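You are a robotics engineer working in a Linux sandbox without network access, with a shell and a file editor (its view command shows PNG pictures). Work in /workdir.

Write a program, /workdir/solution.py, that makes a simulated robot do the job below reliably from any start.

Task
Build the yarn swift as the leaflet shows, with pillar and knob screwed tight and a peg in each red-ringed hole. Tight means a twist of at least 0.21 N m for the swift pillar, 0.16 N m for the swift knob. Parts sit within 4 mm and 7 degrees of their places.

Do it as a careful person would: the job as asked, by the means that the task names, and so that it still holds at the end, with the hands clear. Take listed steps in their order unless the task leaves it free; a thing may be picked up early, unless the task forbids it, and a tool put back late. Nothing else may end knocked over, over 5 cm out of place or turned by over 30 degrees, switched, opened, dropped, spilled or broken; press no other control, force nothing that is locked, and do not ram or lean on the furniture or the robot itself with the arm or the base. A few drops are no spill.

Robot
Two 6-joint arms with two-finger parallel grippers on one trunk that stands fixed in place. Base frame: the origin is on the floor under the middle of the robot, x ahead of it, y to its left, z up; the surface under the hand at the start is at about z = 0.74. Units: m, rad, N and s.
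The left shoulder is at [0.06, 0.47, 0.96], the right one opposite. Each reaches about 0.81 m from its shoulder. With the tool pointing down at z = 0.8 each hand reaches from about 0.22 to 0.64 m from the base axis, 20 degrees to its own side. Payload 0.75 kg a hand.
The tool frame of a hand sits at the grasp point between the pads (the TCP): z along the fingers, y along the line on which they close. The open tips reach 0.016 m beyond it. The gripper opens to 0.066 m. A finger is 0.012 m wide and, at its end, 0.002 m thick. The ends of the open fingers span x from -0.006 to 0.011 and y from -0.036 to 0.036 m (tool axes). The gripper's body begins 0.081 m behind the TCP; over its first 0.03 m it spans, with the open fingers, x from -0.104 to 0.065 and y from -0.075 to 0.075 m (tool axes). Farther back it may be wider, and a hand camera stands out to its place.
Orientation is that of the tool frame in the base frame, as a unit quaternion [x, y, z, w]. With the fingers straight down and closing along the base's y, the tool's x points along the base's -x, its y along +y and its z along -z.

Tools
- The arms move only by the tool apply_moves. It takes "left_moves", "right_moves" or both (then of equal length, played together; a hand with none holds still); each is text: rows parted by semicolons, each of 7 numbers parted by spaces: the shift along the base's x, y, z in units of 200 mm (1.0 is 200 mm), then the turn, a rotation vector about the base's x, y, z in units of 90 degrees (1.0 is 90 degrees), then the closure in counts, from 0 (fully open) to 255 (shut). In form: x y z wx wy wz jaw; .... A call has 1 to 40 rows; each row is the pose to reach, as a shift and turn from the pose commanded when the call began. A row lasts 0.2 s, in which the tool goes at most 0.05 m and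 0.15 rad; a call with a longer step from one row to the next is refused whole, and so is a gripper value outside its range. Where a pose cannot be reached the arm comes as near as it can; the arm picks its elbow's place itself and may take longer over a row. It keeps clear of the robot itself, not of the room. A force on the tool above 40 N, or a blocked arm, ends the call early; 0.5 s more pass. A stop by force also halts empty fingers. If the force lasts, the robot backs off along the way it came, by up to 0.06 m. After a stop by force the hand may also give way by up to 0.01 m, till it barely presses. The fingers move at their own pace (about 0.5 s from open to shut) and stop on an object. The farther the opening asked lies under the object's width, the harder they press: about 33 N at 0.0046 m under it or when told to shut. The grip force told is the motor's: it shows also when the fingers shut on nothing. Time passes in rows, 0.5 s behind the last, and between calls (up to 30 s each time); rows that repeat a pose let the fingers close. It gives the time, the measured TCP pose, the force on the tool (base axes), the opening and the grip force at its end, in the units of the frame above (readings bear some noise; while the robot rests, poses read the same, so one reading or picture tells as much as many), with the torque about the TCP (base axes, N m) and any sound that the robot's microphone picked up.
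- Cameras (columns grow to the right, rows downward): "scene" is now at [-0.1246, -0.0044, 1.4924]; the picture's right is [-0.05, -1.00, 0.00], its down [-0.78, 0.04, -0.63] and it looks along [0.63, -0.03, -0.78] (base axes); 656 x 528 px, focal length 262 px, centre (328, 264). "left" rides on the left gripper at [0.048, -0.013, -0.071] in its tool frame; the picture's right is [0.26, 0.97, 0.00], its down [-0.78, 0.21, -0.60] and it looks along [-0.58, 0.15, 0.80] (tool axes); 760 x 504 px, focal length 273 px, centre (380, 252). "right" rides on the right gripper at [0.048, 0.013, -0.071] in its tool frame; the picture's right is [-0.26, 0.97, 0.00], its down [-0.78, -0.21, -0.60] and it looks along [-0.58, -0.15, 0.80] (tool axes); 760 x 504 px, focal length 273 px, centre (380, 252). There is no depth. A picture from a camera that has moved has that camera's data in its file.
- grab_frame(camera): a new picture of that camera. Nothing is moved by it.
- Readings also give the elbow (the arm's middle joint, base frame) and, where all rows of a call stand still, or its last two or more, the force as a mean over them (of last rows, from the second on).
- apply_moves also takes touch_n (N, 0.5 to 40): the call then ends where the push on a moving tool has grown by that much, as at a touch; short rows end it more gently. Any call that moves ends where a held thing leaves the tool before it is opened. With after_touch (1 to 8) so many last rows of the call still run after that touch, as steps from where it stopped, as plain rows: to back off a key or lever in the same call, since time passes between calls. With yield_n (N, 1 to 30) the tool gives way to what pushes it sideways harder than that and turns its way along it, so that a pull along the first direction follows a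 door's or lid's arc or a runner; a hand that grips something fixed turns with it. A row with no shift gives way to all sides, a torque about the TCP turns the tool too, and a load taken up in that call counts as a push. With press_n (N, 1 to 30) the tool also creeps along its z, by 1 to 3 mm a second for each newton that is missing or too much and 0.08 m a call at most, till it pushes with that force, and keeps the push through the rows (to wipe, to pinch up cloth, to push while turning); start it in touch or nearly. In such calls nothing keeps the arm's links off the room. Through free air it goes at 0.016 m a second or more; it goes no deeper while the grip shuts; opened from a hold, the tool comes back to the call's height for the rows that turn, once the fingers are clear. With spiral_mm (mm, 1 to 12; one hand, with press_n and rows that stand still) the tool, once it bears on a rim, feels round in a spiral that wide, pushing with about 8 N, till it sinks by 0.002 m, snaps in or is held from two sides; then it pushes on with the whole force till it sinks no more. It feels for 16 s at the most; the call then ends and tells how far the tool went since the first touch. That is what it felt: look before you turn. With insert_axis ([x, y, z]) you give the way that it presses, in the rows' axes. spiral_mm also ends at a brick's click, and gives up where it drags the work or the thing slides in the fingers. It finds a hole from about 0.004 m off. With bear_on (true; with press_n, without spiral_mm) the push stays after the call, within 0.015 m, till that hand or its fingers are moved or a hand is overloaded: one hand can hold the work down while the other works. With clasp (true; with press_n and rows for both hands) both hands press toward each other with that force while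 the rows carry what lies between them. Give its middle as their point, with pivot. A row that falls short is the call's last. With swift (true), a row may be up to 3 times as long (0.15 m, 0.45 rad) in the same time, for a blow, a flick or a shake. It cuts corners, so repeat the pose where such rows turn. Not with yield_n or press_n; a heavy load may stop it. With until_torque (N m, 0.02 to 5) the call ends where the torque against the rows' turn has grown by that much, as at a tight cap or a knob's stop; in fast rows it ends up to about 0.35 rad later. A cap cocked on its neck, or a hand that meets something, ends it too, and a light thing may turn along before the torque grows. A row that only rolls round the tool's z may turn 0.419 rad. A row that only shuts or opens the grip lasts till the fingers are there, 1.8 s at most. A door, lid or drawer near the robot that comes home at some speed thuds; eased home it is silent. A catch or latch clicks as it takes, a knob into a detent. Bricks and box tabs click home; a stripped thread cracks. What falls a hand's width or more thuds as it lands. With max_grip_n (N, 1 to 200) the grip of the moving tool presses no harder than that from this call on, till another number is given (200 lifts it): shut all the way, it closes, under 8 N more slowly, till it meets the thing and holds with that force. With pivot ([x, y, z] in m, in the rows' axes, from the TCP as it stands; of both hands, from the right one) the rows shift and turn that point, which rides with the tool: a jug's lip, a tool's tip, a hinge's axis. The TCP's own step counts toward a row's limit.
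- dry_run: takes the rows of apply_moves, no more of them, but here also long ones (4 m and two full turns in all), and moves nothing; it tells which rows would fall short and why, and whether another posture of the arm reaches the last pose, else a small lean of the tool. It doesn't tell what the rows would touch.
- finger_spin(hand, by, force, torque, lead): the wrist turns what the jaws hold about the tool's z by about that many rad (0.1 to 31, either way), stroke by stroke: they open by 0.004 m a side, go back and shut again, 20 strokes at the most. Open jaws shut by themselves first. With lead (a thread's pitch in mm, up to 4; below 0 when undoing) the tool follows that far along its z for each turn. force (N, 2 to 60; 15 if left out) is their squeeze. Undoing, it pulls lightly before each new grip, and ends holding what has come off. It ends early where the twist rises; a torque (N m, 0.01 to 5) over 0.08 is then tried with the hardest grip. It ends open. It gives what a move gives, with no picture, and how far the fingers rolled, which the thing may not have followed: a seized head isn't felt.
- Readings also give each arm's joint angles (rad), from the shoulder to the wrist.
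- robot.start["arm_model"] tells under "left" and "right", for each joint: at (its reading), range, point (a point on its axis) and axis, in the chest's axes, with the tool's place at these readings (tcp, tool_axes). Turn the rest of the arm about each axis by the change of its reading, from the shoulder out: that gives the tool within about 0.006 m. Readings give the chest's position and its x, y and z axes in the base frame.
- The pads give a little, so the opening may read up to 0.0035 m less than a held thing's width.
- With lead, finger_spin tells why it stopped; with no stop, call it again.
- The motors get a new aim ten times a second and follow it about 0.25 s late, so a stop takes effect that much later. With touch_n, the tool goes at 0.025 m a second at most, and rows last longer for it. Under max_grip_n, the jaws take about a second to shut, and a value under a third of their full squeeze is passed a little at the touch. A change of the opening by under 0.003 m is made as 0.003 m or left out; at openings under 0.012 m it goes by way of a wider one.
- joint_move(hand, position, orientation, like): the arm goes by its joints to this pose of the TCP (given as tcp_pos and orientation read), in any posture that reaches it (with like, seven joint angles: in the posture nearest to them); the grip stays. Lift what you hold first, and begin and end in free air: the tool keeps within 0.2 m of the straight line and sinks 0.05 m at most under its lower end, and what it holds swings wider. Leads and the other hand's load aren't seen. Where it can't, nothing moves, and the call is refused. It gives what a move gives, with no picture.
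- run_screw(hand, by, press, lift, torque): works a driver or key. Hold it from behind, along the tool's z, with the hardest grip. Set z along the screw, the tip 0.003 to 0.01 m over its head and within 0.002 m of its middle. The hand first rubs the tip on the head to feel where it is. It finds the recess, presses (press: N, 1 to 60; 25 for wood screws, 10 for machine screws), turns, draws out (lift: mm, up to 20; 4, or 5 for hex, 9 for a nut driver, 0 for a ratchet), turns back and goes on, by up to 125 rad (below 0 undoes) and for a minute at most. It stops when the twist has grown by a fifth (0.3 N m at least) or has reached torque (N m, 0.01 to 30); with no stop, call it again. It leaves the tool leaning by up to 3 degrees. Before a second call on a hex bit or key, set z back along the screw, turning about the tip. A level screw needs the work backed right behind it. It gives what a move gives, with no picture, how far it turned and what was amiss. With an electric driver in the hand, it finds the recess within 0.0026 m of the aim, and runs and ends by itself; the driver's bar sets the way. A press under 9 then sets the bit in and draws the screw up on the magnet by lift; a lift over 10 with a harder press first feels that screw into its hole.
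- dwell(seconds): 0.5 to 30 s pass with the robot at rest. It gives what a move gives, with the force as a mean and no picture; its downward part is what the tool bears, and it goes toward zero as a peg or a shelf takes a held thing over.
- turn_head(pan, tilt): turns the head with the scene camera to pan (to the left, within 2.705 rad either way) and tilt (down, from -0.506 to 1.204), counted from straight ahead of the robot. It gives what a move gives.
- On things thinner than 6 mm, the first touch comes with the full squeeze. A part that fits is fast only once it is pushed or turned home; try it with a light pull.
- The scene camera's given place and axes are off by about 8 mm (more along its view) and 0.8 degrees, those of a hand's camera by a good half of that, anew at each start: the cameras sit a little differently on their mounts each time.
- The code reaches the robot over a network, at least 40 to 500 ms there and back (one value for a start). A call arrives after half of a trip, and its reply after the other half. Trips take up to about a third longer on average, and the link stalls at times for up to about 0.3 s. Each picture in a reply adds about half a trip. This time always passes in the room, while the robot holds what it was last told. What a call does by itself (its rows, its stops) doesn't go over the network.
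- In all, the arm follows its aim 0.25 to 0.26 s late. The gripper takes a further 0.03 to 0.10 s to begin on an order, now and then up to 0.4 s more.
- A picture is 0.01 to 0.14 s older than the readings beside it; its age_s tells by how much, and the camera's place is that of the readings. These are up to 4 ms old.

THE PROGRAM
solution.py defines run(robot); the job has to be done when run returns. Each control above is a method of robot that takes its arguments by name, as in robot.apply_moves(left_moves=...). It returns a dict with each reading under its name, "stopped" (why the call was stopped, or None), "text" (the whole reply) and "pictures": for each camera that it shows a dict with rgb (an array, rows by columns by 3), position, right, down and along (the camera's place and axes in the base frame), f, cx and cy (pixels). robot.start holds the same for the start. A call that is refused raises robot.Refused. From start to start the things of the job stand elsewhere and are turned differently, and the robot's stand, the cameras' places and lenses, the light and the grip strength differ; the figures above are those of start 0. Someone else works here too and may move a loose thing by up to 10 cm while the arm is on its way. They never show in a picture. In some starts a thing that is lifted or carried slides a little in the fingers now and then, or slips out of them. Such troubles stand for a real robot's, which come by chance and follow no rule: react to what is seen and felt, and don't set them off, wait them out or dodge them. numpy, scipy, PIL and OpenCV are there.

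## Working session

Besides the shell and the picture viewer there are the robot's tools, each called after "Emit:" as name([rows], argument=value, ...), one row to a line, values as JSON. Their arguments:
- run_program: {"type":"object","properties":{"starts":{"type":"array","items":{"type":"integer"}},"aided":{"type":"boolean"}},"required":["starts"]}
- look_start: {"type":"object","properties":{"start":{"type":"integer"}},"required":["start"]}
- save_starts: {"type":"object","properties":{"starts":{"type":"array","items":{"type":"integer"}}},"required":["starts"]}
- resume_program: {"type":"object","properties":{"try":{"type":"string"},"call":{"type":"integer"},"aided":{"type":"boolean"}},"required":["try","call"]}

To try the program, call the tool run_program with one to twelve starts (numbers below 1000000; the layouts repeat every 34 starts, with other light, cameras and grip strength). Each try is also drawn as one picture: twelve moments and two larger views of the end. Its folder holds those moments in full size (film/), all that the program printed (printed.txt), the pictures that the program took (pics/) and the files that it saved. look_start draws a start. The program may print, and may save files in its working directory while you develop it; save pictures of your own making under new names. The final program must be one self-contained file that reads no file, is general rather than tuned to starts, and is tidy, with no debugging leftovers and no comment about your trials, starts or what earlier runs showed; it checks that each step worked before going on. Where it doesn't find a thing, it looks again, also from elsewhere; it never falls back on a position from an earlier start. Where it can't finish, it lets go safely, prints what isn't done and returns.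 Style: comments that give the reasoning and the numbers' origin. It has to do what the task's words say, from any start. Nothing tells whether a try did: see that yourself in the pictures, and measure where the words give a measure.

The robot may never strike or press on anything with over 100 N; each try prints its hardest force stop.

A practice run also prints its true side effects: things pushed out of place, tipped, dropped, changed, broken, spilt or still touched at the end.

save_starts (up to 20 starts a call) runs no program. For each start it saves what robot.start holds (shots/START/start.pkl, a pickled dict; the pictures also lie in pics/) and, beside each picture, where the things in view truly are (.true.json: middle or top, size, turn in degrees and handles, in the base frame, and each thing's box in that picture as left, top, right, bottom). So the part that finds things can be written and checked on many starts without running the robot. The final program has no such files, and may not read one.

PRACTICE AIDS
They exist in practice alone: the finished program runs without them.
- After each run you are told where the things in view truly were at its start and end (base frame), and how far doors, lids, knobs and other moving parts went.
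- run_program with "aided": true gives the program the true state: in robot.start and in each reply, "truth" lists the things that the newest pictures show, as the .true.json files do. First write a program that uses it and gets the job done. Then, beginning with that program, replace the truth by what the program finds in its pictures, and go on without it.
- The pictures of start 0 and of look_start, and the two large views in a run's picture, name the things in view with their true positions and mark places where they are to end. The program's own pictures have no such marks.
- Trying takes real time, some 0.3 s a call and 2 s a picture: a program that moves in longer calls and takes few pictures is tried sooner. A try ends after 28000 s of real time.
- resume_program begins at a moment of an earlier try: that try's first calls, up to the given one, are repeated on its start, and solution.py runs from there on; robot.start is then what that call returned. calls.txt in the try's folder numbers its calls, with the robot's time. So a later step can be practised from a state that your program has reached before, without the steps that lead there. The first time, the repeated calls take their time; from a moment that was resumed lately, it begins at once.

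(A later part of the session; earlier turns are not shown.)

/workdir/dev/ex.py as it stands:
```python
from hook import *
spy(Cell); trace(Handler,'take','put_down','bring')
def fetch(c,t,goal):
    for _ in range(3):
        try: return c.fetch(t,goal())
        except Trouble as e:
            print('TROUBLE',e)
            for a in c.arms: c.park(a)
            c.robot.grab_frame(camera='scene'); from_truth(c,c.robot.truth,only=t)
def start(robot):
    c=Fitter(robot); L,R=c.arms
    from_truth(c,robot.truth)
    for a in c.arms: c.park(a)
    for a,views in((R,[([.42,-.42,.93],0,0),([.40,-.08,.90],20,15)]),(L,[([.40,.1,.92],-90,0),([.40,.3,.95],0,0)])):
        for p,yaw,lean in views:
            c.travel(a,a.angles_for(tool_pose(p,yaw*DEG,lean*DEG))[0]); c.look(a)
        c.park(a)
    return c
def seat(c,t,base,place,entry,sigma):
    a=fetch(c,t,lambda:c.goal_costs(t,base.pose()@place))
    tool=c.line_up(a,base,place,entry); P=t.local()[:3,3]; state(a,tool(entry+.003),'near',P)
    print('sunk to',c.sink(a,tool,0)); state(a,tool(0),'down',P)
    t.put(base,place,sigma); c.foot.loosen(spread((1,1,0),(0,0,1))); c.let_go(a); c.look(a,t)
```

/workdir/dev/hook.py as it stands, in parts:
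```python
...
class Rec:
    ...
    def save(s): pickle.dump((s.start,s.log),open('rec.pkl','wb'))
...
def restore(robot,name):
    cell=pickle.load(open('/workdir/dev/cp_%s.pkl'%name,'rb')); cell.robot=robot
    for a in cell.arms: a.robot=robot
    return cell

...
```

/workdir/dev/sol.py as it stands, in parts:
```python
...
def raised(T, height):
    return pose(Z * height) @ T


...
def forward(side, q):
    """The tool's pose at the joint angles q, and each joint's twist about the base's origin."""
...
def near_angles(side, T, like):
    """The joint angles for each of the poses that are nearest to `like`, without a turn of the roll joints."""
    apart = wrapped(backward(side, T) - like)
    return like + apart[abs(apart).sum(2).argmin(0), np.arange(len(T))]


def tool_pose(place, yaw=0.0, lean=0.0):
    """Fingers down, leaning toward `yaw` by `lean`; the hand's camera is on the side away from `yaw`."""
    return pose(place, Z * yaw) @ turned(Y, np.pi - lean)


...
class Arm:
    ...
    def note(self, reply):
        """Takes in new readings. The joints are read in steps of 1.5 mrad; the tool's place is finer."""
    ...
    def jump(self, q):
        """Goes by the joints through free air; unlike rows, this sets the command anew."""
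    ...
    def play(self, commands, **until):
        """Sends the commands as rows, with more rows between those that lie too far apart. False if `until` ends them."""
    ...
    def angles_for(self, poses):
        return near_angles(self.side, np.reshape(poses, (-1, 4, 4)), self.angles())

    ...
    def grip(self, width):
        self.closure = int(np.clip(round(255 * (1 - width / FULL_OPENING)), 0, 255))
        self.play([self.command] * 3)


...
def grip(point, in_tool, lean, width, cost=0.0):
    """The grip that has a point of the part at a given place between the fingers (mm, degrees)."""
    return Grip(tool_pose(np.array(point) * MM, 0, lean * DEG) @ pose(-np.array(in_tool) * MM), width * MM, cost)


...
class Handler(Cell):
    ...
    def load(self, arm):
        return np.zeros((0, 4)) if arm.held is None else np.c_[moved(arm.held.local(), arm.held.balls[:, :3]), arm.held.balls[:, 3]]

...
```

```bash
cd /workdir; cat runs/021_start5/printed.txt | cut -c1-220 | head -150
```

```text
>> bring #97 t=0 left T[389. -12. 762.] z[-0. -0.  1.] 0.052000000000000005 2.8
   look 101 l foot 95/86/86 z2.2 d2.5 | pillar 88/87/82 z1.2 d0.3 | ring 87/74/100 z0.3 d0.2
   look 103 l foot 96/92/85 z2.3 d1.0 | pillar 89/87/84 z0.9 d0.2
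near l #109 t=166 tcp [388.6 -11.6 811. ] miss [-0.1  0.8  1.4  2.9  1.3  4.4] lead [ -2. -34. -20.  -1.   9.  -1.] F [3.8, -5.1, -2.4] T [0.05, 0.09, 0.07] w 0.0286
sunk 0.012042853606638704
down l #111 t=170 tcp [389.2 -12.5 809.4] miss [ -0.7   1.9 -12.    8.2   2.9   2.4] lead [-1. -3. -3. -3. -9.  6.] F [-1.8, 3.1, 8.3] T [0.18, 0.06, -0.05] w 0.0286
press l #112 t=171 tcp [389.3 -12.9 809.3] miss None lead [-1.  2. -1.  1.  5.  0.] F [2.9, -4.1, 11.0] T [0.1, 0.13, 0.0] w 0.0286
rolled l #113 t=180 tcp [386.8  -9.1 800.4] miss None lead [  0. -12.  -3.  -1.  -3.  -2.] F [-0.4, -0.2, 3.5] T [0.01, -0.11, 0.07] w 0.0286
0.07069165262478116 -2.7242008980708796
   truth studded swift foot [0.387, -0.01, 0.757] 87.0 1 [0.74, 0.775]
   truth swift pillar [0.388, -0.01, 0.81] -59.0 1 [0.765, 0.855]
h 0.002992643865032285
free twist [ 0.    0.03  0.05  0.04  0.06 -0.01  0.   -0.01]
   look 125 l foot 95/91/82 z2.7 d3.5 | pillar 87/80/74 z1.2 d0.7 | block 100/64/97 z1.0 d1.4
studded foot at [386.4  -8.5 739.9] yaw 86.9 tilt 0.0 pillar at [386.4  -8.7 765.5] yaw 86.9 tilt 0.3 h 3.559834873162867
back l #128 t=201 tcp [384.9  -7.7 821.4] miss [ 1.3  0.2 -0.9 -4.1  2.   5.1] lead [  2. -13. -19.   1.   3.  -3.] F [-3.8, 5.9, 0.7] T [0.0, -0.06, 0.07] w 0.0465
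shut l #129 t=203 tcp [385.4  -7.7 821.6] miss [ 0.8  0.2 -1.1 -4.1  4.   7.1] lead [  2. -14. -18.   2.   3.  -1.] F [-0.5, 0.7, 1.3] T [0.08, 0.12, 0.05] w 0.0304
press l #130 t=204 tcp [385.9  -7.7 821. ] miss None lead [-0.  0. -1. -1.  6.  0.] F [3.2, -4.7, 8.9] T [0.01, 0.17, 0.02] w 0.0304
rolled l #131 t=212 tcp [384.   -6.8 819.4] miss None lead [-2. -1. -2. -1. -2. -7.] F [1.4, -1.3, 12.2] T [0.09, 0.14, 0.09] w 0.0304
0.08959856379769923 -2.6928639083240142
   truth studded swift foot [0.385, -0.008, 0.757] 86.0 0 [0.74, 0.774]
   truth swift pillar [0.385, -0.008, 0.809] -15.0 0 [0.764, 0.854]
free twist [-0.06  0.03]
   look 137 l foot 95/89/84 z1.3 d1.1 | pillar 82/75/72 z0.9 d0.4 | block 94/61/98 z0.4 d0.4 | ring 84/74/79 z1.5 d0.9
studded foot at [385.4  -7.7 739.9] yaw 86.6 tilt 0.1 pillar at [385.6  -7.5 764.2] yaw 86.6 tilt 0.3 h 2.2900457490200203
back l #140 t=226 tcp [385.3  -7.  820.2] miss [-0.1  0.7 -1.   1.1 -0.7  3.4] lead [ -1. -14.  -3.   1.  -2.   0.] F [-0.2, 0.3, 1.2] T [0.03, 0.01, 0.01] w 0.0465
shut l #141 t=227 tcp [385.2  -7.1 820.1] miss [-0.   0.8 -0.9  1.6 -1.2  3.2] lead [ -0. -14.  -3.   0.  -2.   0.] F [-0.3, 0.2, 2.6] T [0.08, -0.06, 0.03] w 0.0304
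press l #142 t=228 tcp [385.2  -7.1 820. ] miss None lead [-0.  6. -6. -1. 10.  1.] F [2.8, -4.6, 11.0] T [0.08, 0.09, -0.05] w 0.0304
rolled l #143 t=236 tcp [384.5  -7.4 819.1] miss None lead [-1.  1.  1. -1.  3. -4.] F [2.2, -4.3, 10.6] T [0.14, 0.02, 0.08] w 0.0304
0.07984895959261978 -2.6968279191004303
   truth studded swift foot [0.385, -0.008, 0.757] 86.0 0 [0.74, 0.774]
   truth swift pillar [0.385, -0.008, 0.808] 31.0 0 [0.763, 0.853]
free twist [-0.03  0.05]
   look 149 l foot 91/79/82 z1.1 d0.3 | pillar 77/74/74 z0.9 d0.4 | block 100/68/97 z0.5 d0.7 | ring 82/73/83 z1.2 d0.7
studded foot at [385.2  -7.1 739.9] yaw 86.5 tilt 0.1 pillar at [385.3  -6.9 763.3] yaw 86.5 tilt 0.2 h 1.4120196256704318
back l #152 t=250 tcp [384.4  -4.7 817.6] miss [ 0.6 -1.   0.7 -5.3 -2.1  0.7] lead [ -1. -26. -16.  -1.   0.   1.] F [-2.9, 3.2, -0.4] T [-0.08, -0.04, -0.01] w 0.0465
shut l #153 t=252 tcp [385.2  -5.1 817.9] miss [-0.2 -0.7  0.4 -3.2  1.6  0.6] lead [ -1. -26. -16.   1.   4.   1.] F [-1.6, 1.9, 0.0] T [-0.09, 0.0, -0.05] w 0.0304
press l #154 t=253 tcp [385.5  -5.1 817.7] miss None lead [ 0.  1. -1. -0.  6.  1.] F [2.4, -5.0, 10.8] T [0.02, 0.17, 0.0] w 0.0304
rolled l #155 t=260 tcp [382.5  -4.1 816.5] miss None lead [-3.  2. -6.  1. -0. -6.] F [0.5, -3.1, 12.1] T [0.13, 0.02, 0.11] w 0.0304
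0.10960491769928914 -2.6897385634753115
   truth studded swift foot [0.384, -0.006, 0.757] 85.0 0 [0.74, 0.774]
   truth swift pillar [0.384, -0.006, 0.807] 76.0 0 [0.763, 0.852]
free twist [-0.03  0.06]
   look 161 l foot 93/81/82 z1.7 d2.9 | pillar 79/71/74 z0.9 d0.3 | block 97/65/96 z0.3 d0.3 | ring 83/74/82 z0.9 d0.5
studded foot at [383.7  -4.5 739.9] yaw 86.0 tilt 0.1 pillar at [383.8  -4.3 762.4] yaw 86.0 tilt 0.3 h 0.49204483006774424
back l #164 t=274 tcp [383.1  -3.8 820.8] miss [ 0.5  0.7 -3.4  3.6 -1.9  0.1] lead [ -1.  -6. -26.  -1.   7.   2.] F [-4.0, 6.9, 0.5] T [-0.09, -0.02, 0.02] w 0.0463
shut l #165 t=276 tcp [383.3  -3.6 820.8] miss [ 0.2  0.6 -3.4 -0.  -2.4  0.4] lead [ -1. -10. -18.   1.   0.   2.] F [-3.7, 5.2, 0.3] T [-0.13, 0.15, -0.04] w 0.0304
press l #166 t=277 tcp [383.9  -3.8 820.9] miss None lead [ 0.  4. -4. -1.  7.  1.] F [-2.2, 3.4, 7.0] T [-0.09, -0.19, -0.02] w 0.0304
   !! call 167 apply_moves stopped in row 20 (left hand): the torque grew by the amount asked; the commanded pose is now the measured one {'stopped in row 20 (left hand)': 'the torque grew by the amount asked; the comman
rolled l #167 t=284 tcp [383.3  -4.2 819. ] miss None lead [0. 0. 0. 0. 0. 0.] F [2.5, -3.6, -1.9] T [0.06, 0.07, -0.11] w 0.0304
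-0.10964818759606508 -1.4628130154325152
   truth studded swift foot [0.384, -0.005, 0.757] 94.0 0 [0.74, 0.774]
   truth swift pillar [0.384, -0.005, 0.807] -163.0 0 [0.762, 0.851]
clock: 283.6
left_tcp_pos: [0.3815, -0.0076, 0.8203]
left_orientation: [0.939, 0.344, 0.0, 0.004]
left_wrist_force: [2.5, -3.6, -1.9]
left_torque: [0.06, 0.07, -0.11]
left_width: 0.0304
left_grasp_force: 32.9
left_joint angles: [0.977, 0.967, 0.0, 0.808, 0.002, 1.36, -1.463]
left_elbow: [0.2172, 0.2369, 1.0809]
right_tcp_pos: [0.3547, -0.5765, 1.0274]
right_orientation: [0.031, 0.999, 0.037, -0.02
free twist [-0.07  0.01]
   look 173 l foot 91/74/89 z1.8 d1.8 | pillar 79/63/81 z0.8 d0.4 | block 96/64/98 z0.6 d0.5 | ring 90/84/71 z0.9 d0.5
studded foot at [384.8  -5.9 739.9] yaw 95.3 tilt 0.1 pillar at [384.9  -5.7 761.6] yaw 95.3 tilt 0.3 h -0.2618096767484168
back l #176 t=298 tcp [390.2 -10.9 837.4] miss [ -5.6   6.5 -20.7   9.2  -1.3  -6.8] lead [  14.  -78.  122.  -32. -103.   -4.] F [4.3, -5.5, -1.2] T [-0.03, 0.0, 0.04] w 0.0465
   !! call 177 apply_moves stopped in row 2 (left hand): the held thing left the tool; the commanded pose is now the measured one {'stopped in row 2 (left hand)': 'the held thing left the tool; the commanded pose is now 
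Traceback (most recent call last):
  File "solution.py", line 5, in run
    try: go(robot)
         ~~^^^^^^^
  File "solution.py", line 32, in go
    a.grip(0); state(a,T,'shut')
    ~~~~~~^^^
  File "/workdir/dev/sol.py", line 791, in grip
    self.play([self.command] * 3)
    ~~~~~~~~~^^^^^^^^^^^^^^^^^^^^
  File "/workdir/dev/sol.py", line 730, in play
    self.check_arrival()
    ~~~~~~~~~~~~~~~~~~^^
  File "/workdir/dev/sol.py", line 711, in check_arrival
    raise Trouble(f"the {self.name} arm did not get there: {self.reply['stopped'] or 'out of reach'}")
sol.Trouble: the left arm did not get there: stopped in row 2 (left hand): the held thing left the tool; the commanded pose is now the measured one
```

```bash
cd /workdir/dev; python3 - <<'E'
import pickle
start,log=pickle.load(open('/workdir/runs/021_start5/rec.pkl','rb'))
for i,(n,kw,r) in enumerate(log):
    k=i+98
    if k>=166 and n!='grab_frame':
        print(k,n,{a:(b[-70:] if isinstance(b,str) else b) for a,b in kw.items()}); print('    ',r['left_tcp_pos'],r['left_joint angles'],[l for l in r['text'].split('\n') if not l.startswith(('left_','right_','chest','head','clock'))])
E
```

```text
166 apply_moves {'left_moves': '0724 255; -0.016766 0.026902 -0.060502 0.018573 0.011296 -0.000724 255'}
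     [0.382, -0.0073, 0.8223] [0.976, 0.962, 0.0, 0.812, 0.003, 1.358, 2.796] ["left joints allow a turn about the tool's z of: [5.76, -0.175]"]
167 apply_moves {'left_moves': '.498589 255; 0.000000 0.000000 0.000000 0.000284 0.001612 0.498589 255', 'until_torque': 0.1}
     [0.3815, -0.0076, 0.8203] [0.977, 0.967, 0.0, 0.808, 0.002, 1.36, -1.463] ["left joints allow a turn about the tool's z of: [1.571, -4.363]", 'stopped in row 20 (left hand): the torque grew by the amount asked; the commanded pose is now the measured one']
169 apply_moves {'left_moves': '0905 255; 0.020287 -0.025001 0.087889 -0.016756 -0.012032 0.000905 255'}
     [0.3831, -0.0099, 0.8271] [0.977, 0.967, 0.0, 0.787, 0.002, 1.374, -1.45] ["left joints allow a turn about the tool's z of: [1.571, -4.363]"]
170 apply_moves {'left_moves': '0.000000 77; 0.000000 0.000000 0.000000 0.000000 0.000000 -0.000000 77'}
     [0.3836, -0.0102, 0.8276] [0.977, 0.965, 0.0, 0.787, 0.0, 1.372, -1.45] ["left joints allow a turn about the tool's z of: [1.571, -4.363]"]
171 apply_moves {'left_moves': '.229887 77; 0.000000 0.000000 0.000000 0.025561 -0.040454 -1.229887 77'}
     [0.3838, -0.0152, 0.835] [0.974, 1.019, 0.0, 0.656, 0.028, 1.473, 2.882] ["left joints allow a turn about the tool's z of: [5.934, -0.175]"]
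172 apply_moves {'left_moves': '.063614 77; 0.000000 0.000000 0.000000 0.001322 -0.002092 -0.063614 77'}
     [0.3834, -0.0136, 0.8286] [0.972, 1.019, 0.0, 0.677, 0.024, 1.457, 2.796] ["left joints allow a turn about the tool's z of: [5.76, -0.175]"]
174 apply_moves {'left_moves': '08372 77; -0.003901 -0.010873 0.013111 -0.005023 -0.005141 0.008372 77'}
     [0.3837, -0.0146, 0.8318] [0.972, 1.018, 0.0, 0.67, 0.028, 1.461, 2.8] ["left joints allow a turn about the tool's z of: [5.76, -0.175]"]
175 apply_moves {'left_moves': '02234 77; 0.006341 -0.001137 0.018594 -0.002312 -0.011225 -0.002234 77'}
     [0.3864, -0.0144, 0.8349] [0.972, 1.011, 0.0, 0.675, 0.016, 1.454, 2.805] ["left joints allow a turn about the tool's z of: [5.76, -0.175]"]
176 apply_moves {'left_moves': '07152 77; 0.003936 -0.002579 0.018848 -0.003268 -0.009798 -0.007152 77'}
     [0.3884, -0.0144, 0.8389] [0.972, 0.993, 0.0, 0.695, 0.007, 1.436, 2.805] ["left joints allow a turn about the tool's z of: [5.76, -0.175]"]
177 apply_moves {'left_moves': '000000 255; 0.000000 0.000000 0.000000 0.000000 0.000000 -0.000000 255'}
     [0.3875, -0.014, 0.8391] [0.976, 0.988, 0.0, 0.703, 0.003, 1.433, 2.803] ["left joints allow a turn about the tool's z of: [5.76, -0.175]", 'stopped in row 2 (left hand): the held thing left the tool; the commanded pose is now the measured one']
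```

```bash
cd /workdir; cat > solution.py <<'E'
import sys; sys.path.insert(0,'/workdir/dev')
from ex import *
def run(robot):
    robot=Rec(robot); robot.n=177
    try: go(robot)
    finally: robot.save()
def go(robot):
    c=restore(robot,'c'); a=c.left; a.held=None
    a.note(robot.start); a.command=a.reading; a.grip(.05)
    def show(tag): print(tag,'read',np.round(a.reading*1000,1),'lead',np.round((a.command-a.reading)*1000,1),'tcp',np.round(forward(a.side,a.reading)[0][:3,3]*1000,1))
    show('0')
    a.play(near_angles(a.side,raised(forward(a.side,a.command)[0],.06)[None],a.command)); show('up')
    q=a.angles_for(tool_pose([.39,0,.93],-50*DEG))[0]
    a.jump(q); show('jump')
    q=a.angles_for(tool_pose([.39,0,.88],-50*DEG))[0]
    a.jump(q); show('jump')
    for k in range(8):
        a.play([near_angles(a.side,raised(forward(a.side,a.command)[0],-.0015)[None],a.command)[0]]*3); show('down')
    for j,step,big in((4,.002,.006),(3,.002,.003),(0,.001,.003),(2,.002,.005)):
        for s in (1,-1):
            for k in range(9):
                a.play([a.command+s*np.eye(6)[j]*(big if k<3 else step)]*3); show('j%d%+d'%(j+1,s))
E
```

```text
(no output)
```

Emit:
resume_program(try="021_start5", call=177, aided=true)

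```text
start 5: the program ran to its end; ended at 415 s after 84 calls; force stops 0; side effects: none; picture: runs/022_start5/film.png
truly, at the start (base frame, m): studded swift foot middle [0.387, -0.013, 0.757], turned 89.0 degrees; cross foot middle [0.462, -0.479, 0.751], turned 20.0 degrees; bearing ring middle [0.302, 0.141, 0.744], turned 3.0 degrees; swift arm middle [0.434, -0.327, 0.749], turned 2.0 degrees; swift arm middle [0.472, -0.384, 0.749], turned 0.0 degrees; yarn peg middle [0.4, 0.383, 0.793], turned -68.0 degrees; yarn peg middle [0.419, 0.336, 0.793], turned -68.0 degrees; yarn peg middle [0.437, 0.29, 0.793], turned -68.0 degrees; yarn peg middle [0.456, 0.243, 0.793], turned -68.0 degrees; swift pillar middle [0.306, 0.346, 0.756], turned -113.0 degrees; swift knob middle [0.454, 0.146, 0.752], turned -117.0 degrees; peg block middle [0.428, 0.313, 0.75], turned -68.0 degrees; leaflet middle [0.692, 0.068, 0.873], turned -84.0 degrees
truly, at the end (base frame, m): studded swift foot middle [0.385, 0.005, 0.757], turned 95.0 degrees; cross foot middle [0.385, 0.005, 0.751], turned -175.0 degrees; bearing ring middle [0.302, 0.141, 0.744], turned 3.0 degrees; swift arm middle [0.434, -0.327, 0.749], turned 2.0 degrees; swift arm middle [0.472, -0.384, 0.749], turned 0.0 degrees; yarn peg middle [0.437, 0.29, 0.793], turned -68.0 degrees; yarn peg middle [0.456, 0.243, 0.793], turned -68.0 degrees; swift pillar middle [0.385, 0.005, 0.807], turned -163.0 degrees; swift knob middle [0.454, 0.146, 0.752], turned -117.0 degrees; leaflet middle [0.692, 0.068, 0.873], turned -84.0 degrees; peg block middle [0.428, 0.313, 0.75], turned -68.0 degrees
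82.2   79.1] lead [ -4.7 -22.8  -8.4  -0.4  -1.5   1.6] tcp [382.6  -1.6 853.8]
j1-1 read [ 969.5  944.3  738.5   -0.1 1482.3   78.7] lead [ -4.3 -22.5  -8.3  -0.2  -1.7   1.9] tcp [383.3  -1.2 854. ]
j1-1 read [ 969.2  944.3  738.4    0.2 1480.2   79.3] lead [ -5.  -22.5  -8.3  -0.5   0.4   1.3] tcp [383.6  -1.5 854. ]
j3+1 read [ 968.5  945.   750.     0.1 1471.6   79.2] lead [ -4.3 -23.2 -14.9  -0.3   9.1   1.5] tcp [383.3  -0.3 850.2]
j3+1 read [ 968.8  944.4  750.3   -2.2 1482.2   78.6] lead [ -4.7 -22.6 -10.2   2.   -1.6   2. ] tcp [382.4   1.6 850.5]
j3+1 read [ 968.2  943.9  754.1   -2.1 1478.    79.1] lead [ -4.  -22.2  -9.    1.8   2.6   1.5] tcp [382.6   1.8 849.6]
j3+1 read [ 968.2  944.3  757.1   -2.2 1475.1   79.2] lead [ -4.1 -22.5 -10.    2.    5.6   1.5] tcp [382.5   1.9 848.5]
j3+1 read [ 968.4  943.6  768.    -2.3 1468.3   79.2] lead [ -4.3 -21.8 -18.9   2.1  12.3   1.4] tcp [381.8   2.9 845.7]
j3+1 read [ 967.5  943.6  769.4   -1.6 1476.4   79. ] lead [ -3.3 -21.8 -18.2   1.3   4.3   1.7] tcp [381.    4.7 845.4]
j3+1 read [ 967.3  943.4  769.1   -1.6 1476.2   78.9] lead [ -3.2 -21.6 -15.9   1.4   4.4   1.7] tcp [381.1   4.6 845.6]
j3+1 read [ 967.3  943.9  767.8   -1.6 1476.9   80.1] lead [ -3.1 -22.1 -12.7   1.3   3.8   0.6] tcp [381.2   4.5 845.7]
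j3+1 read [ 967.2  943.7  767.7   -1.6 1476.8   80.1] lead [ -3.  -22.  -10.6   1.4   3.8   0.6] tcp [381.3   4.5 845.8]
j3-1 read [ 967.1  943.3  761.2   -1.6 1484.5   80.1] lead [ -3.  -21.5  -9.    1.4  -3.9   0.6] tcp [381.4   4.5 848. ]
j3-1 read [ 967.3  943.1  767.5   -2.1 1474.9   80.1] lead [ -3.1 -21.3 -20.3   1.8   5.8   0.5] tcp [381.6   4.1 846.2]
j3-1 read [ 966.9  943.7  758.9   -1.6 1478.1   80. ] lead [ -2.7 -21.9 -16.8   1.3   2.5   0.7] tcp [382.5   3.1 848.4]
j3-1 read [ 966.7  943.6  758.7   -1.7 1478.    80. ] lead [ -2.5 -21.8 -18.6   1.4   2.6   0.7] tcp [382.7   3.1 848.5]
j3-1 read [ 966.7  943.3  748.8   -1.8 1485.1   80. ] lead [ -2.5 -21.5 -10.7   1.5  -4.5   0.7] tcp [383.2   2.3 851.6]
j3-1 read [ 966.9  942.9  742.    -1.9 1489.7   80. ] lead [ -2.7 -21.2  -5.9   1.7  -9.    0.7] tcp [383.6   1.7 853.8]
j3-1 read [ 966.4  943.3  730.8   -2.  1489.2   79.1] lead [ -2.3 -21.5   3.3   1.7  -8.5   1.5] tcp [385.3  -0.4 856.8]
j3-1 read [ 966.4  943.9  732.9   -2.  1485.2   79.1] lead [ -2.3 -22.1  -0.8   1.7  -4.5   1.5] tcp [385.4  -0.6 855.9]
j3-1 read [ 965.9  943.2  741.2   -1.8 1481.6   79. ] lead [ -1.8 -21.4 -11.1   1.5  -1.    1.6] tcp [385.    0.5 853.9]
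```

```bash
cd /workdir; cat runs/022_start5/printed.txt | cut -c1-220 | head -150
```

```text
0 read [ 975.3  987.7  714.     2.8 1422.2 2803.2] lead [ -0.2   0.2 -10.5   0.1  11.6  -0. ] tcp [387.2 -14.  836.2]
up read [ 974.7  981.8  502.8    3.3 1635.7 2804.7] lead [  0.5  -6.6  25.3  -0.4 -13.6  -1. ] tcp [388.3 -15.  902.9]
jump read [ 967.8  971.4  507.8    1.5 1696.1   85.8] lead [ -3.6 -36.5 -10.1  -1.7   3.9  -5.2] tcp [384.9  -2.4 907.4]
jump read [ 968.2  958.7  701.5    1.5 1518.2   84.4] lead [ -4.  -41.9  -1.9  -1.8  -2.1  -3.7] tcp [383.5  -0.8 856.8]
down read [ 968.1  954.7  707.2    1.4 1513.2   84.4] lead [ -3.9 -37.5  -3.4  -1.7  -1.6  -3.7] tcp [383.6  -0.8 857.4]
down read [ 967.5  954.5  708.8    2.2 1510.    84.2] lead [ -3.4 -36.7  -1.   -2.5  -3.   -3.5] tcp [384.   -1.  857.1]
down read [ 967.3  954.2  716.     2.1 1503.3   84.1] lead [ -3.2 -35.9  -4.3  -2.4  -0.8  -3.5] tcp [383.9  -0.7 855. ]
down read [ 966.9  953.6  716.7    1.5 1499.5   82.1] lead [ -2.7 -34.6  -1.2  -1.8  -1.4  -1.4] tcp [384.6  -1.  855.2]
down read [ 967.   952.4  720.6    1.5 1496.    82.1] lead [ -2.8 -32.8  -1.4  -1.8  -2.3  -1.5] tcp [384.5  -1.  854.7]
down read [ 966.4  952.7  732.8    2.  1487.    82.4] lead [ -2.3 -32.4  -9.8  -2.2   2.3  -1.8] tcp [384.1   0.  850.9]
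down read [ 966.5  952.6  732.6    1.5 1484.7   82.5] lead [ -2.4 -31.6  -6.   -1.8   0.2  -1.8] tcp [384.4  -0.4 851. ]
down read [ 966.6  952.1  736.7    0.2 1479.9   82.5] lead [ -2.5 -30.3  -6.6  -0.5   0.7  -1.8] tcp [384.6  -0.3 850.1]
j5+1 read [ 966.7  951.9  737.7    0.3 1482.2   82.5] lead [ -2.5 -30.1  -7.6  -0.6   4.4  -1.8] tcp [384.2   0.2 849.9]
j5+1 read [ 966.4  952.4  739.6    1.8 1483.8   82.4] lead [ -2.3 -30.6  -9.5  -2.1   8.8  -1.8] tcp [383.6   0.8 849.1]
j5+1 read [ 966.3  950.3  741.6   -0.5 1495.8   82.5] lead [ -2.2 -28.5 -11.5   0.2   2.9  -1.8] tcp [382.5   3.3 849.8]
j5+1 read [ 966.2  950.7  740.2   -0.5 1496.3   82.4] lead [ -2.1 -28.9 -10.1   0.2   4.3  -1.8] tcp [382.7   3.2 850. ]
j5+1 read [ 966.1  950.7  740.2   -0.4 1504.4   82.4] lead [ -1.9 -28.9 -10.    0.2  -1.7  -1.7] tcp [381.8   4.5 850.1]
j5+1 read [ 965.9  950.5  739.7   -0.1 1504.    82.3] lead [ -1.7 -28.7  -9.6  -0.2   0.6  -1.7] tcp [381.9   4.4 850.3]
j5+1 read [ 965.4  950.4  739.6    0.3 1504.    82.2] lead [ -1.3 -28.6  -9.5  -0.6   2.7  -1.5] tcp [382.1   4.5 850.4]
j5+1 read [ 965.4  948.9  741.6    0.2 1510.7   82.2] lead [ -1.3 -27.1 -11.5  -0.5  -2.1  -1.6] tcp [381.2   5.8 850.7]
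j5+1 read [ 965.4  949.2  740.2    0.2 1511.2   82.2] lead [ -1.2 -27.4 -10.   -0.4  -0.6  -1.5] tcp [381.3   5.6 851. ]
j5-1 read [ 965.5  949.3  739.6    0.1 1509.3   82.2] lead [ -1.3 -27.5  -9.5  -0.4  -4.6  -1.6] tcp [381.6   5.2 851.1]
j5-1 read [ 965.3  949.3  734.9    0.  1507.8   82.2] lead [ -1.2 -27.5  -4.7  -0.3  -9.2  -1.5] tcp [382.5   4.1 852.4]
j5-1 read [ 965.1  948.9  735.    -0.  1497.    82.1] lead [ -1.  -27.1  -4.9  -0.3  -4.4  -1.5] tcp [383.8   2.4 852.5]
j5-1 read [ 964.9  948.8  734.9    0.1 1497.    80.6] lead [ -0.7 -27.   -4.8  -0.3  -6.4   0.1] tcp [383.9   2.4 852.6]
j5-1 read [ 964.8  948.5  737.    -0.1 1485.5   80.6] lead [ -0.6 -26.7  -6.9  -0.2   3.2   0.1] tcp [385.   1. 852.]
j5-1 read [ 964.7  948.2  737.8   -0.1 1485.3   80.5] lead [ -0.6 -26.4  -7.6  -0.2   1.3   0.1] tcp [385.    1.1 852. ]
j5-1 read [ 964.8  948.3  737.5   -0.3 1488.9   80.6] lead [ -0.7 -26.5  -7.4  -0.   -4.3   0.1] tcp [384.6   1.6 852. ]
j5-1 read [ 964.8  948.3  736.5   -0.3 1489.    80.6] lead [ -0.6 -26.5  -6.4   0.   -6.4   0.1] tcp [384.8   1.5 852.3]
j5-1 read [ 965.2  948.5  738.1    0.2 1478.4   80.6] lead [ -1.  -26.7  -7.9  -0.4   2.2   0. ] tcp [385.5  -0.1 851.7]
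j4+1 read [ 965.2  947.9  739.3    0.2 1477.9   80.6] lead [ -1.  -26.1  -9.2   2.6   2.8   0. ] tcp [385.4  -0.  851.7]
j4+1 read [ 965.1  947.2  741.5    0.4 1477.    80.6] lead [ -0.9 -25.4 -11.3   5.4   3.6   0.1] tcp [385.3   0.2 851.4]
j4+1 read [ 965.2  947.4  743.7    3.6 1482.1   80.5] lead [ -1.  -25.6 -13.5   5.1  -1.4   0.1] tcp [383.8   1.1 850.7]
j4+1 read [ 965.   947.1  743.6    9.2 1482.1   80.4] lead [ -0.9 -25.3 -13.4   1.6  -1.5   0.3] tcp [383.    0.4 850.9]
j4+1 read [ 965.   947.3  741.5    9.2 1483.9   80.4] lead [ -0.8 -25.5 -11.4   3.6  -3.3   0.3] tcp [383.1   0.4 851.4]
j4+1 read [ 965.1  947.2  739.7   14.2 1484.1   80.3] lead [ -0.9 -25.4  -9.6   0.6  -3.5   0.4] tcp [382.5  -0.5 852. ]
j4+1 read [ 965.   947.   739.7   14.3 1484.2   80.7] lead [ -0.8 -25.2  -9.6   2.4  -3.5  -0. ] tcp [382.5  -0.5 852.1]
j4+1 read [ 964.9  946.8  740.1   14.3 1482.9   80.7] lead [ -0.8 -25.   -9.9   4.4  -2.2  -0. ] tcp [382.6  -0.7 852.2]
j4+1 read [ 965.1  947.2  739.8   19.4 1478.5   80.6] lead [ -0.9 -25.4  -9.7   1.4   2.1   0.1] tcp [382.2  -2.1 852. ]
j4-1 read [ 965.1  947.2  739.8   19.4 1478.5   80.6] lead [ -0.9 -25.4  -9.7  -1.6   2.1   0.1] tcp [382.2  -2.1 852. ]
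j4-1 read [ 964.9  946.9  743.7   15.9 1473.2   80.6] lead [ -0.8 -25.1 -13.6  -1.2   7.4   0.1] tcp [383.   -1.8 851. ]
j4-1 read [ 964.8  945.9  745.    15.9 1472.9   80.6] lead [ -0.7 -24.1 -14.8  -4.1   7.7   0.1] tcp [382.9  -1.6 851.2]
j4-1 read [ 964.7  945.8  744.9   15.8 1472.9   80.6] lead [ -0.6 -24.  -14.7  -6.1   7.7   0.1] tcp [383.   -1.6 851.3]
j4-1 read [ 964.7  945.4  737.6    7.2 1483.9   80.4] lead [ -0.6 -23.6  -7.4   0.5  -3.2   0.3] tcp [384.2  -0.3 853.7]
j4-1 read [ 964.7  945.5  736.7    7.2 1484.1   80.3] lead [ -0.5 -23.7  -6.6  -1.5  -3.5   0.3] tcp [384.3  -0.4 853.8]
j4-1 read [ 964.7  945.4  736.7    7.2 1484.2   80.3] lead [ -0.5 -23.6  -6.6  -3.5  -3.5   0.3] tcp [384.3  -0.4 853.9]
j4-1 read [ 964.7  945.3  736.5    7.  1483.8   80.4] lead [ -0.6 -23.5  -6.3  -5.3  -3.2   0.3] tcp [384.4  -0.5 854.1]
j4-1 read [ 964.5  945.5  736.4   -2.  1483.7   80.5] lead [ -0.4 -23.7  -6.3   1.7  -3.    0.1] tcp [385.9   0.6 854. ]
j1+1 read [ 964.6  945.4  736.2   -1.7 1483.5   80.1] lead [  2.6 -23.6  -6.1   1.4  -2.9   0.6] tcp [385.9   0.5 854.1]
j1+1 read [ 964.7  945.4  736.1   -1.7 1483.4   80.1] lead [  5.5 -23.6  -6.    1.4  -2.7   0.6] tcp [385.9   0.4 854.1]
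j1+1 read [ 967.6  945.5  736.3   -1.8 1483.6   80.2] lead [  5.5 -23.7  -6.2   1.5  -3.    0.5] tcp [384.5  -0.5 854. ]
j1+1 read [ 967.8  946.   735.    -1.7 1484.2   80.2] lead [  6.3 -24.2  -4.9   1.5  -3.5   0.4] tcp [384.5  -0.6 854.1]
j1+1 read [ 969.3  945.7  736.5   -1.7 1481.5   80.2] lead [  5.8 -23.9  -6.3   1.4  -0.9   0.5] tcp [383.9  -1.3 853.8]
j1+1 read [ 970.7  945.6  736.6   -1.8 1482.    80.1] lead [  5.4 -23.8  -6.4   1.5  -1.4   0.6] tcp [383.2  -1.7 853.8]
j1+1 read [ 972.3  945.5  736.7   -1.8 1482.2   80.4] lead [  4.9 -23.7  -6.6   1.5  -1.6   0.2] tcp [382.4  -2.1 853.8]
j1+1 read [ 972.5  945.5  736.8   -2.  1482.    80.3] lead [  5.7 -23.7  -6.6   1.8  -1.4   0.4] tcp [382.4  -2.2 853.9]
j1+1 read [ 973.6  945.   737.8   -0.3 1480.3   80.5] lead [  5.6 -23.2  -7.6  -0.    0.3   0.1] tcp [381.6  -2.8 853.8]
j1-1 read [ 973.8  945.   737.8   -0.3 1480.4   80.1] lead [  2.4 -23.2  -7.7   0.1   0.2   0.5] tcp [381.5  -2.9 853.8]
j1-1 read [ 973.7  945.1  737.9   -0.2 1478.3   80.1] lead [ -0.6 -23.3  -7.8  -0.1   2.3   0.6] tcp [381.8  -3.2 853.7]
j1-1 read [ 973.6  945.2  738.     0.  1478.6   80.1] lead [ -3.4 -23.4  -7.9  -0.3   2.1   0.6] tcp [381.7  -3.1 853.6]
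j1-1 read [ 973.5  944.6  739.4   -0.  1478.2   80. ] lead [ -4.3 -22.8  -9.3  -0.3   2.5   0.6] tcp [381.7  -2.9 853.6]
j1-1 read [ 973.3  943.9  739.9   -0.2 1480.1   79.3] lead [ -5.2 -22.1  -9.8  -0.1   0.5   1.4] tcp [381.5  -2.5 853.8]
j1-1 read [ 971.3  944.1  739.8   -0.2 1481.6   79.2] lead [ -4.1 -22.3  -9.7  -0.1  -1.    1.5] tcp [382.3  -1.6 853.7]
j1-1 read [ 970.8  944.6  738.5    0.2 1482.2   79.1] lead [ -4.7 -22.8  -8.4  -0.4  -1.5   1.6] tcp [382.6  -1.6 853.8]
j1-1 read [ 969.5  944.3  738.5   -0.1 1482.3   78.7] lead [ -4.3 -22.5  -8.3  -0.2  -1.7   1.9] tcp [383.3  -1.2 854. ]
j1-1 read [ 969.2  944.3  738.4    0.2 1480.2   79.3] lead [ -5.  -22.5  -8.3  -0.5   0.4   1.3] tcp [383.6  -1.5 854. ]
j3+1 read [ 968.5  945.   750.     0.1 1471.6   79.2] lead [ -4.3 -23.2 -14.9  -0.3   9.1   1.5] tcp [383.3  -0.3 850.2]
j3+1 read [ 968.8  944.4  750.3   -2.2 1482.2   78.6] lead [ -4.7 -22.6 -10.2   2.   -1.6   2. ] tcp [382.4   1.6 850.5]
j3+1 read [ 968.2  943.9  754.1   -2.1 1478.    79.1] lead [ -4.  -22.2  -9.    1.8   2.6   1.5] tcp [382.6   1.8 849.6]
j3+1 read [ 968.2  944.3  757.1   -2.2 1475.1   79.2] lead [ -4.1 -22.5 -10.    2.    5.6   1.5] tcp [382.5   1.9 848.5]
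j3+1 read [ 968.4  943.6  768.    -2.3 1468.3   79.2] lead [ -4.3 -21.8 -18.9   2.1  12.3   1.4] tcp [381.8   2.9 845.7]
j3+1 read [ 967.5  943.6  769.4   -1.6 1476.4   79. ] lead [ -3.3 -21.8 -18.2   1.3   4.3   1.7] tcp [381.    4.7 845.4]
j3+1 read [ 967.3  943.4  769.1   -1.6 1476.2   78.9] lead [ -3.2 -21.6 -15.9   1.4   4.4   1.7] tcp [381.1   4.6 845.6]
j3+1 read [ 967.3  943.9  767.8   -1.6 1476.9   80.1] lead [ -3.1 -22.1 -12.7   1.3   3.8   0.6] tcp [381.2   4.5 845.7]
j3+1 read [ 967.2  943.7  767.7   -1.6 1476.8   80.1] lead [ -3.  -22.  -10.6   1.4   3.8   0.6] tcp [381.3   4.5 845.8]
j3-1 read [ 967.1  943.3  761.2   -1.6 1484.5   80.1] lead [ -3.  -21.5  -9.    1.4  -3.9   0.6] tcp [381.4   4.5 848. ]
j3-1 read [ 967.3  943.1  767.5   -2.1 1474.9   80.1] lead [ -3.1 -21.3 -20.3   1.8   5.8   0.5] tcp [381.6   4.1 846.2]
j3-1 read [ 966.9  943.7  758.9   -1.6 1478.1   80. ] lead [ -2.7 -21.9 -16.8   1.3   2.5   0.7] tcp [382.5   3.1 848.4]
j3-1 read [ 966.7  943.6  758.7   -1.7 1478.    80. ] lead [ -2.5 -21.8 -18.6   1.4   2.6   0.7] tcp [382.7   3.1 848.5]
j3-1 read [ 966.7  943.3  748.8   -1.8 1485.1   80. ] lead [ -2.5 -21.5 -10.7   1.5  -4.5   0.7] tcp [383.2   2.3 851.6]
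j3-1 read [ 966.9  942.9  742.    -1.9 1489.7   80. ] lead [ -2.7 -21.2  -5.9   1.7  -9.    0.7] tcp [383.6   1.7 853.8]
j3-1 read [ 966.4  943.3  730.8   -2.  1489.2   79.1] lead [ -2.3 -21.5   3.3   1.7  -8.5   1.5] tcp [385.3  -0.4 856.8]
j3-1 read [ 966.4  943.9  732.9   -2.  1485.2   79.1] lead [ -2.3 -22.1  -0.8   1.7  -4.5   1.5] tcp [385.4  -0.6 855.9]
j3-1 read [ 965.9  943.2  741.2   -1.8 1481.6   79. ] lead [ -1.8 -21.4 -11.1   1.5  -1.    1.6] tcp [385.    0.5 853.9]
```

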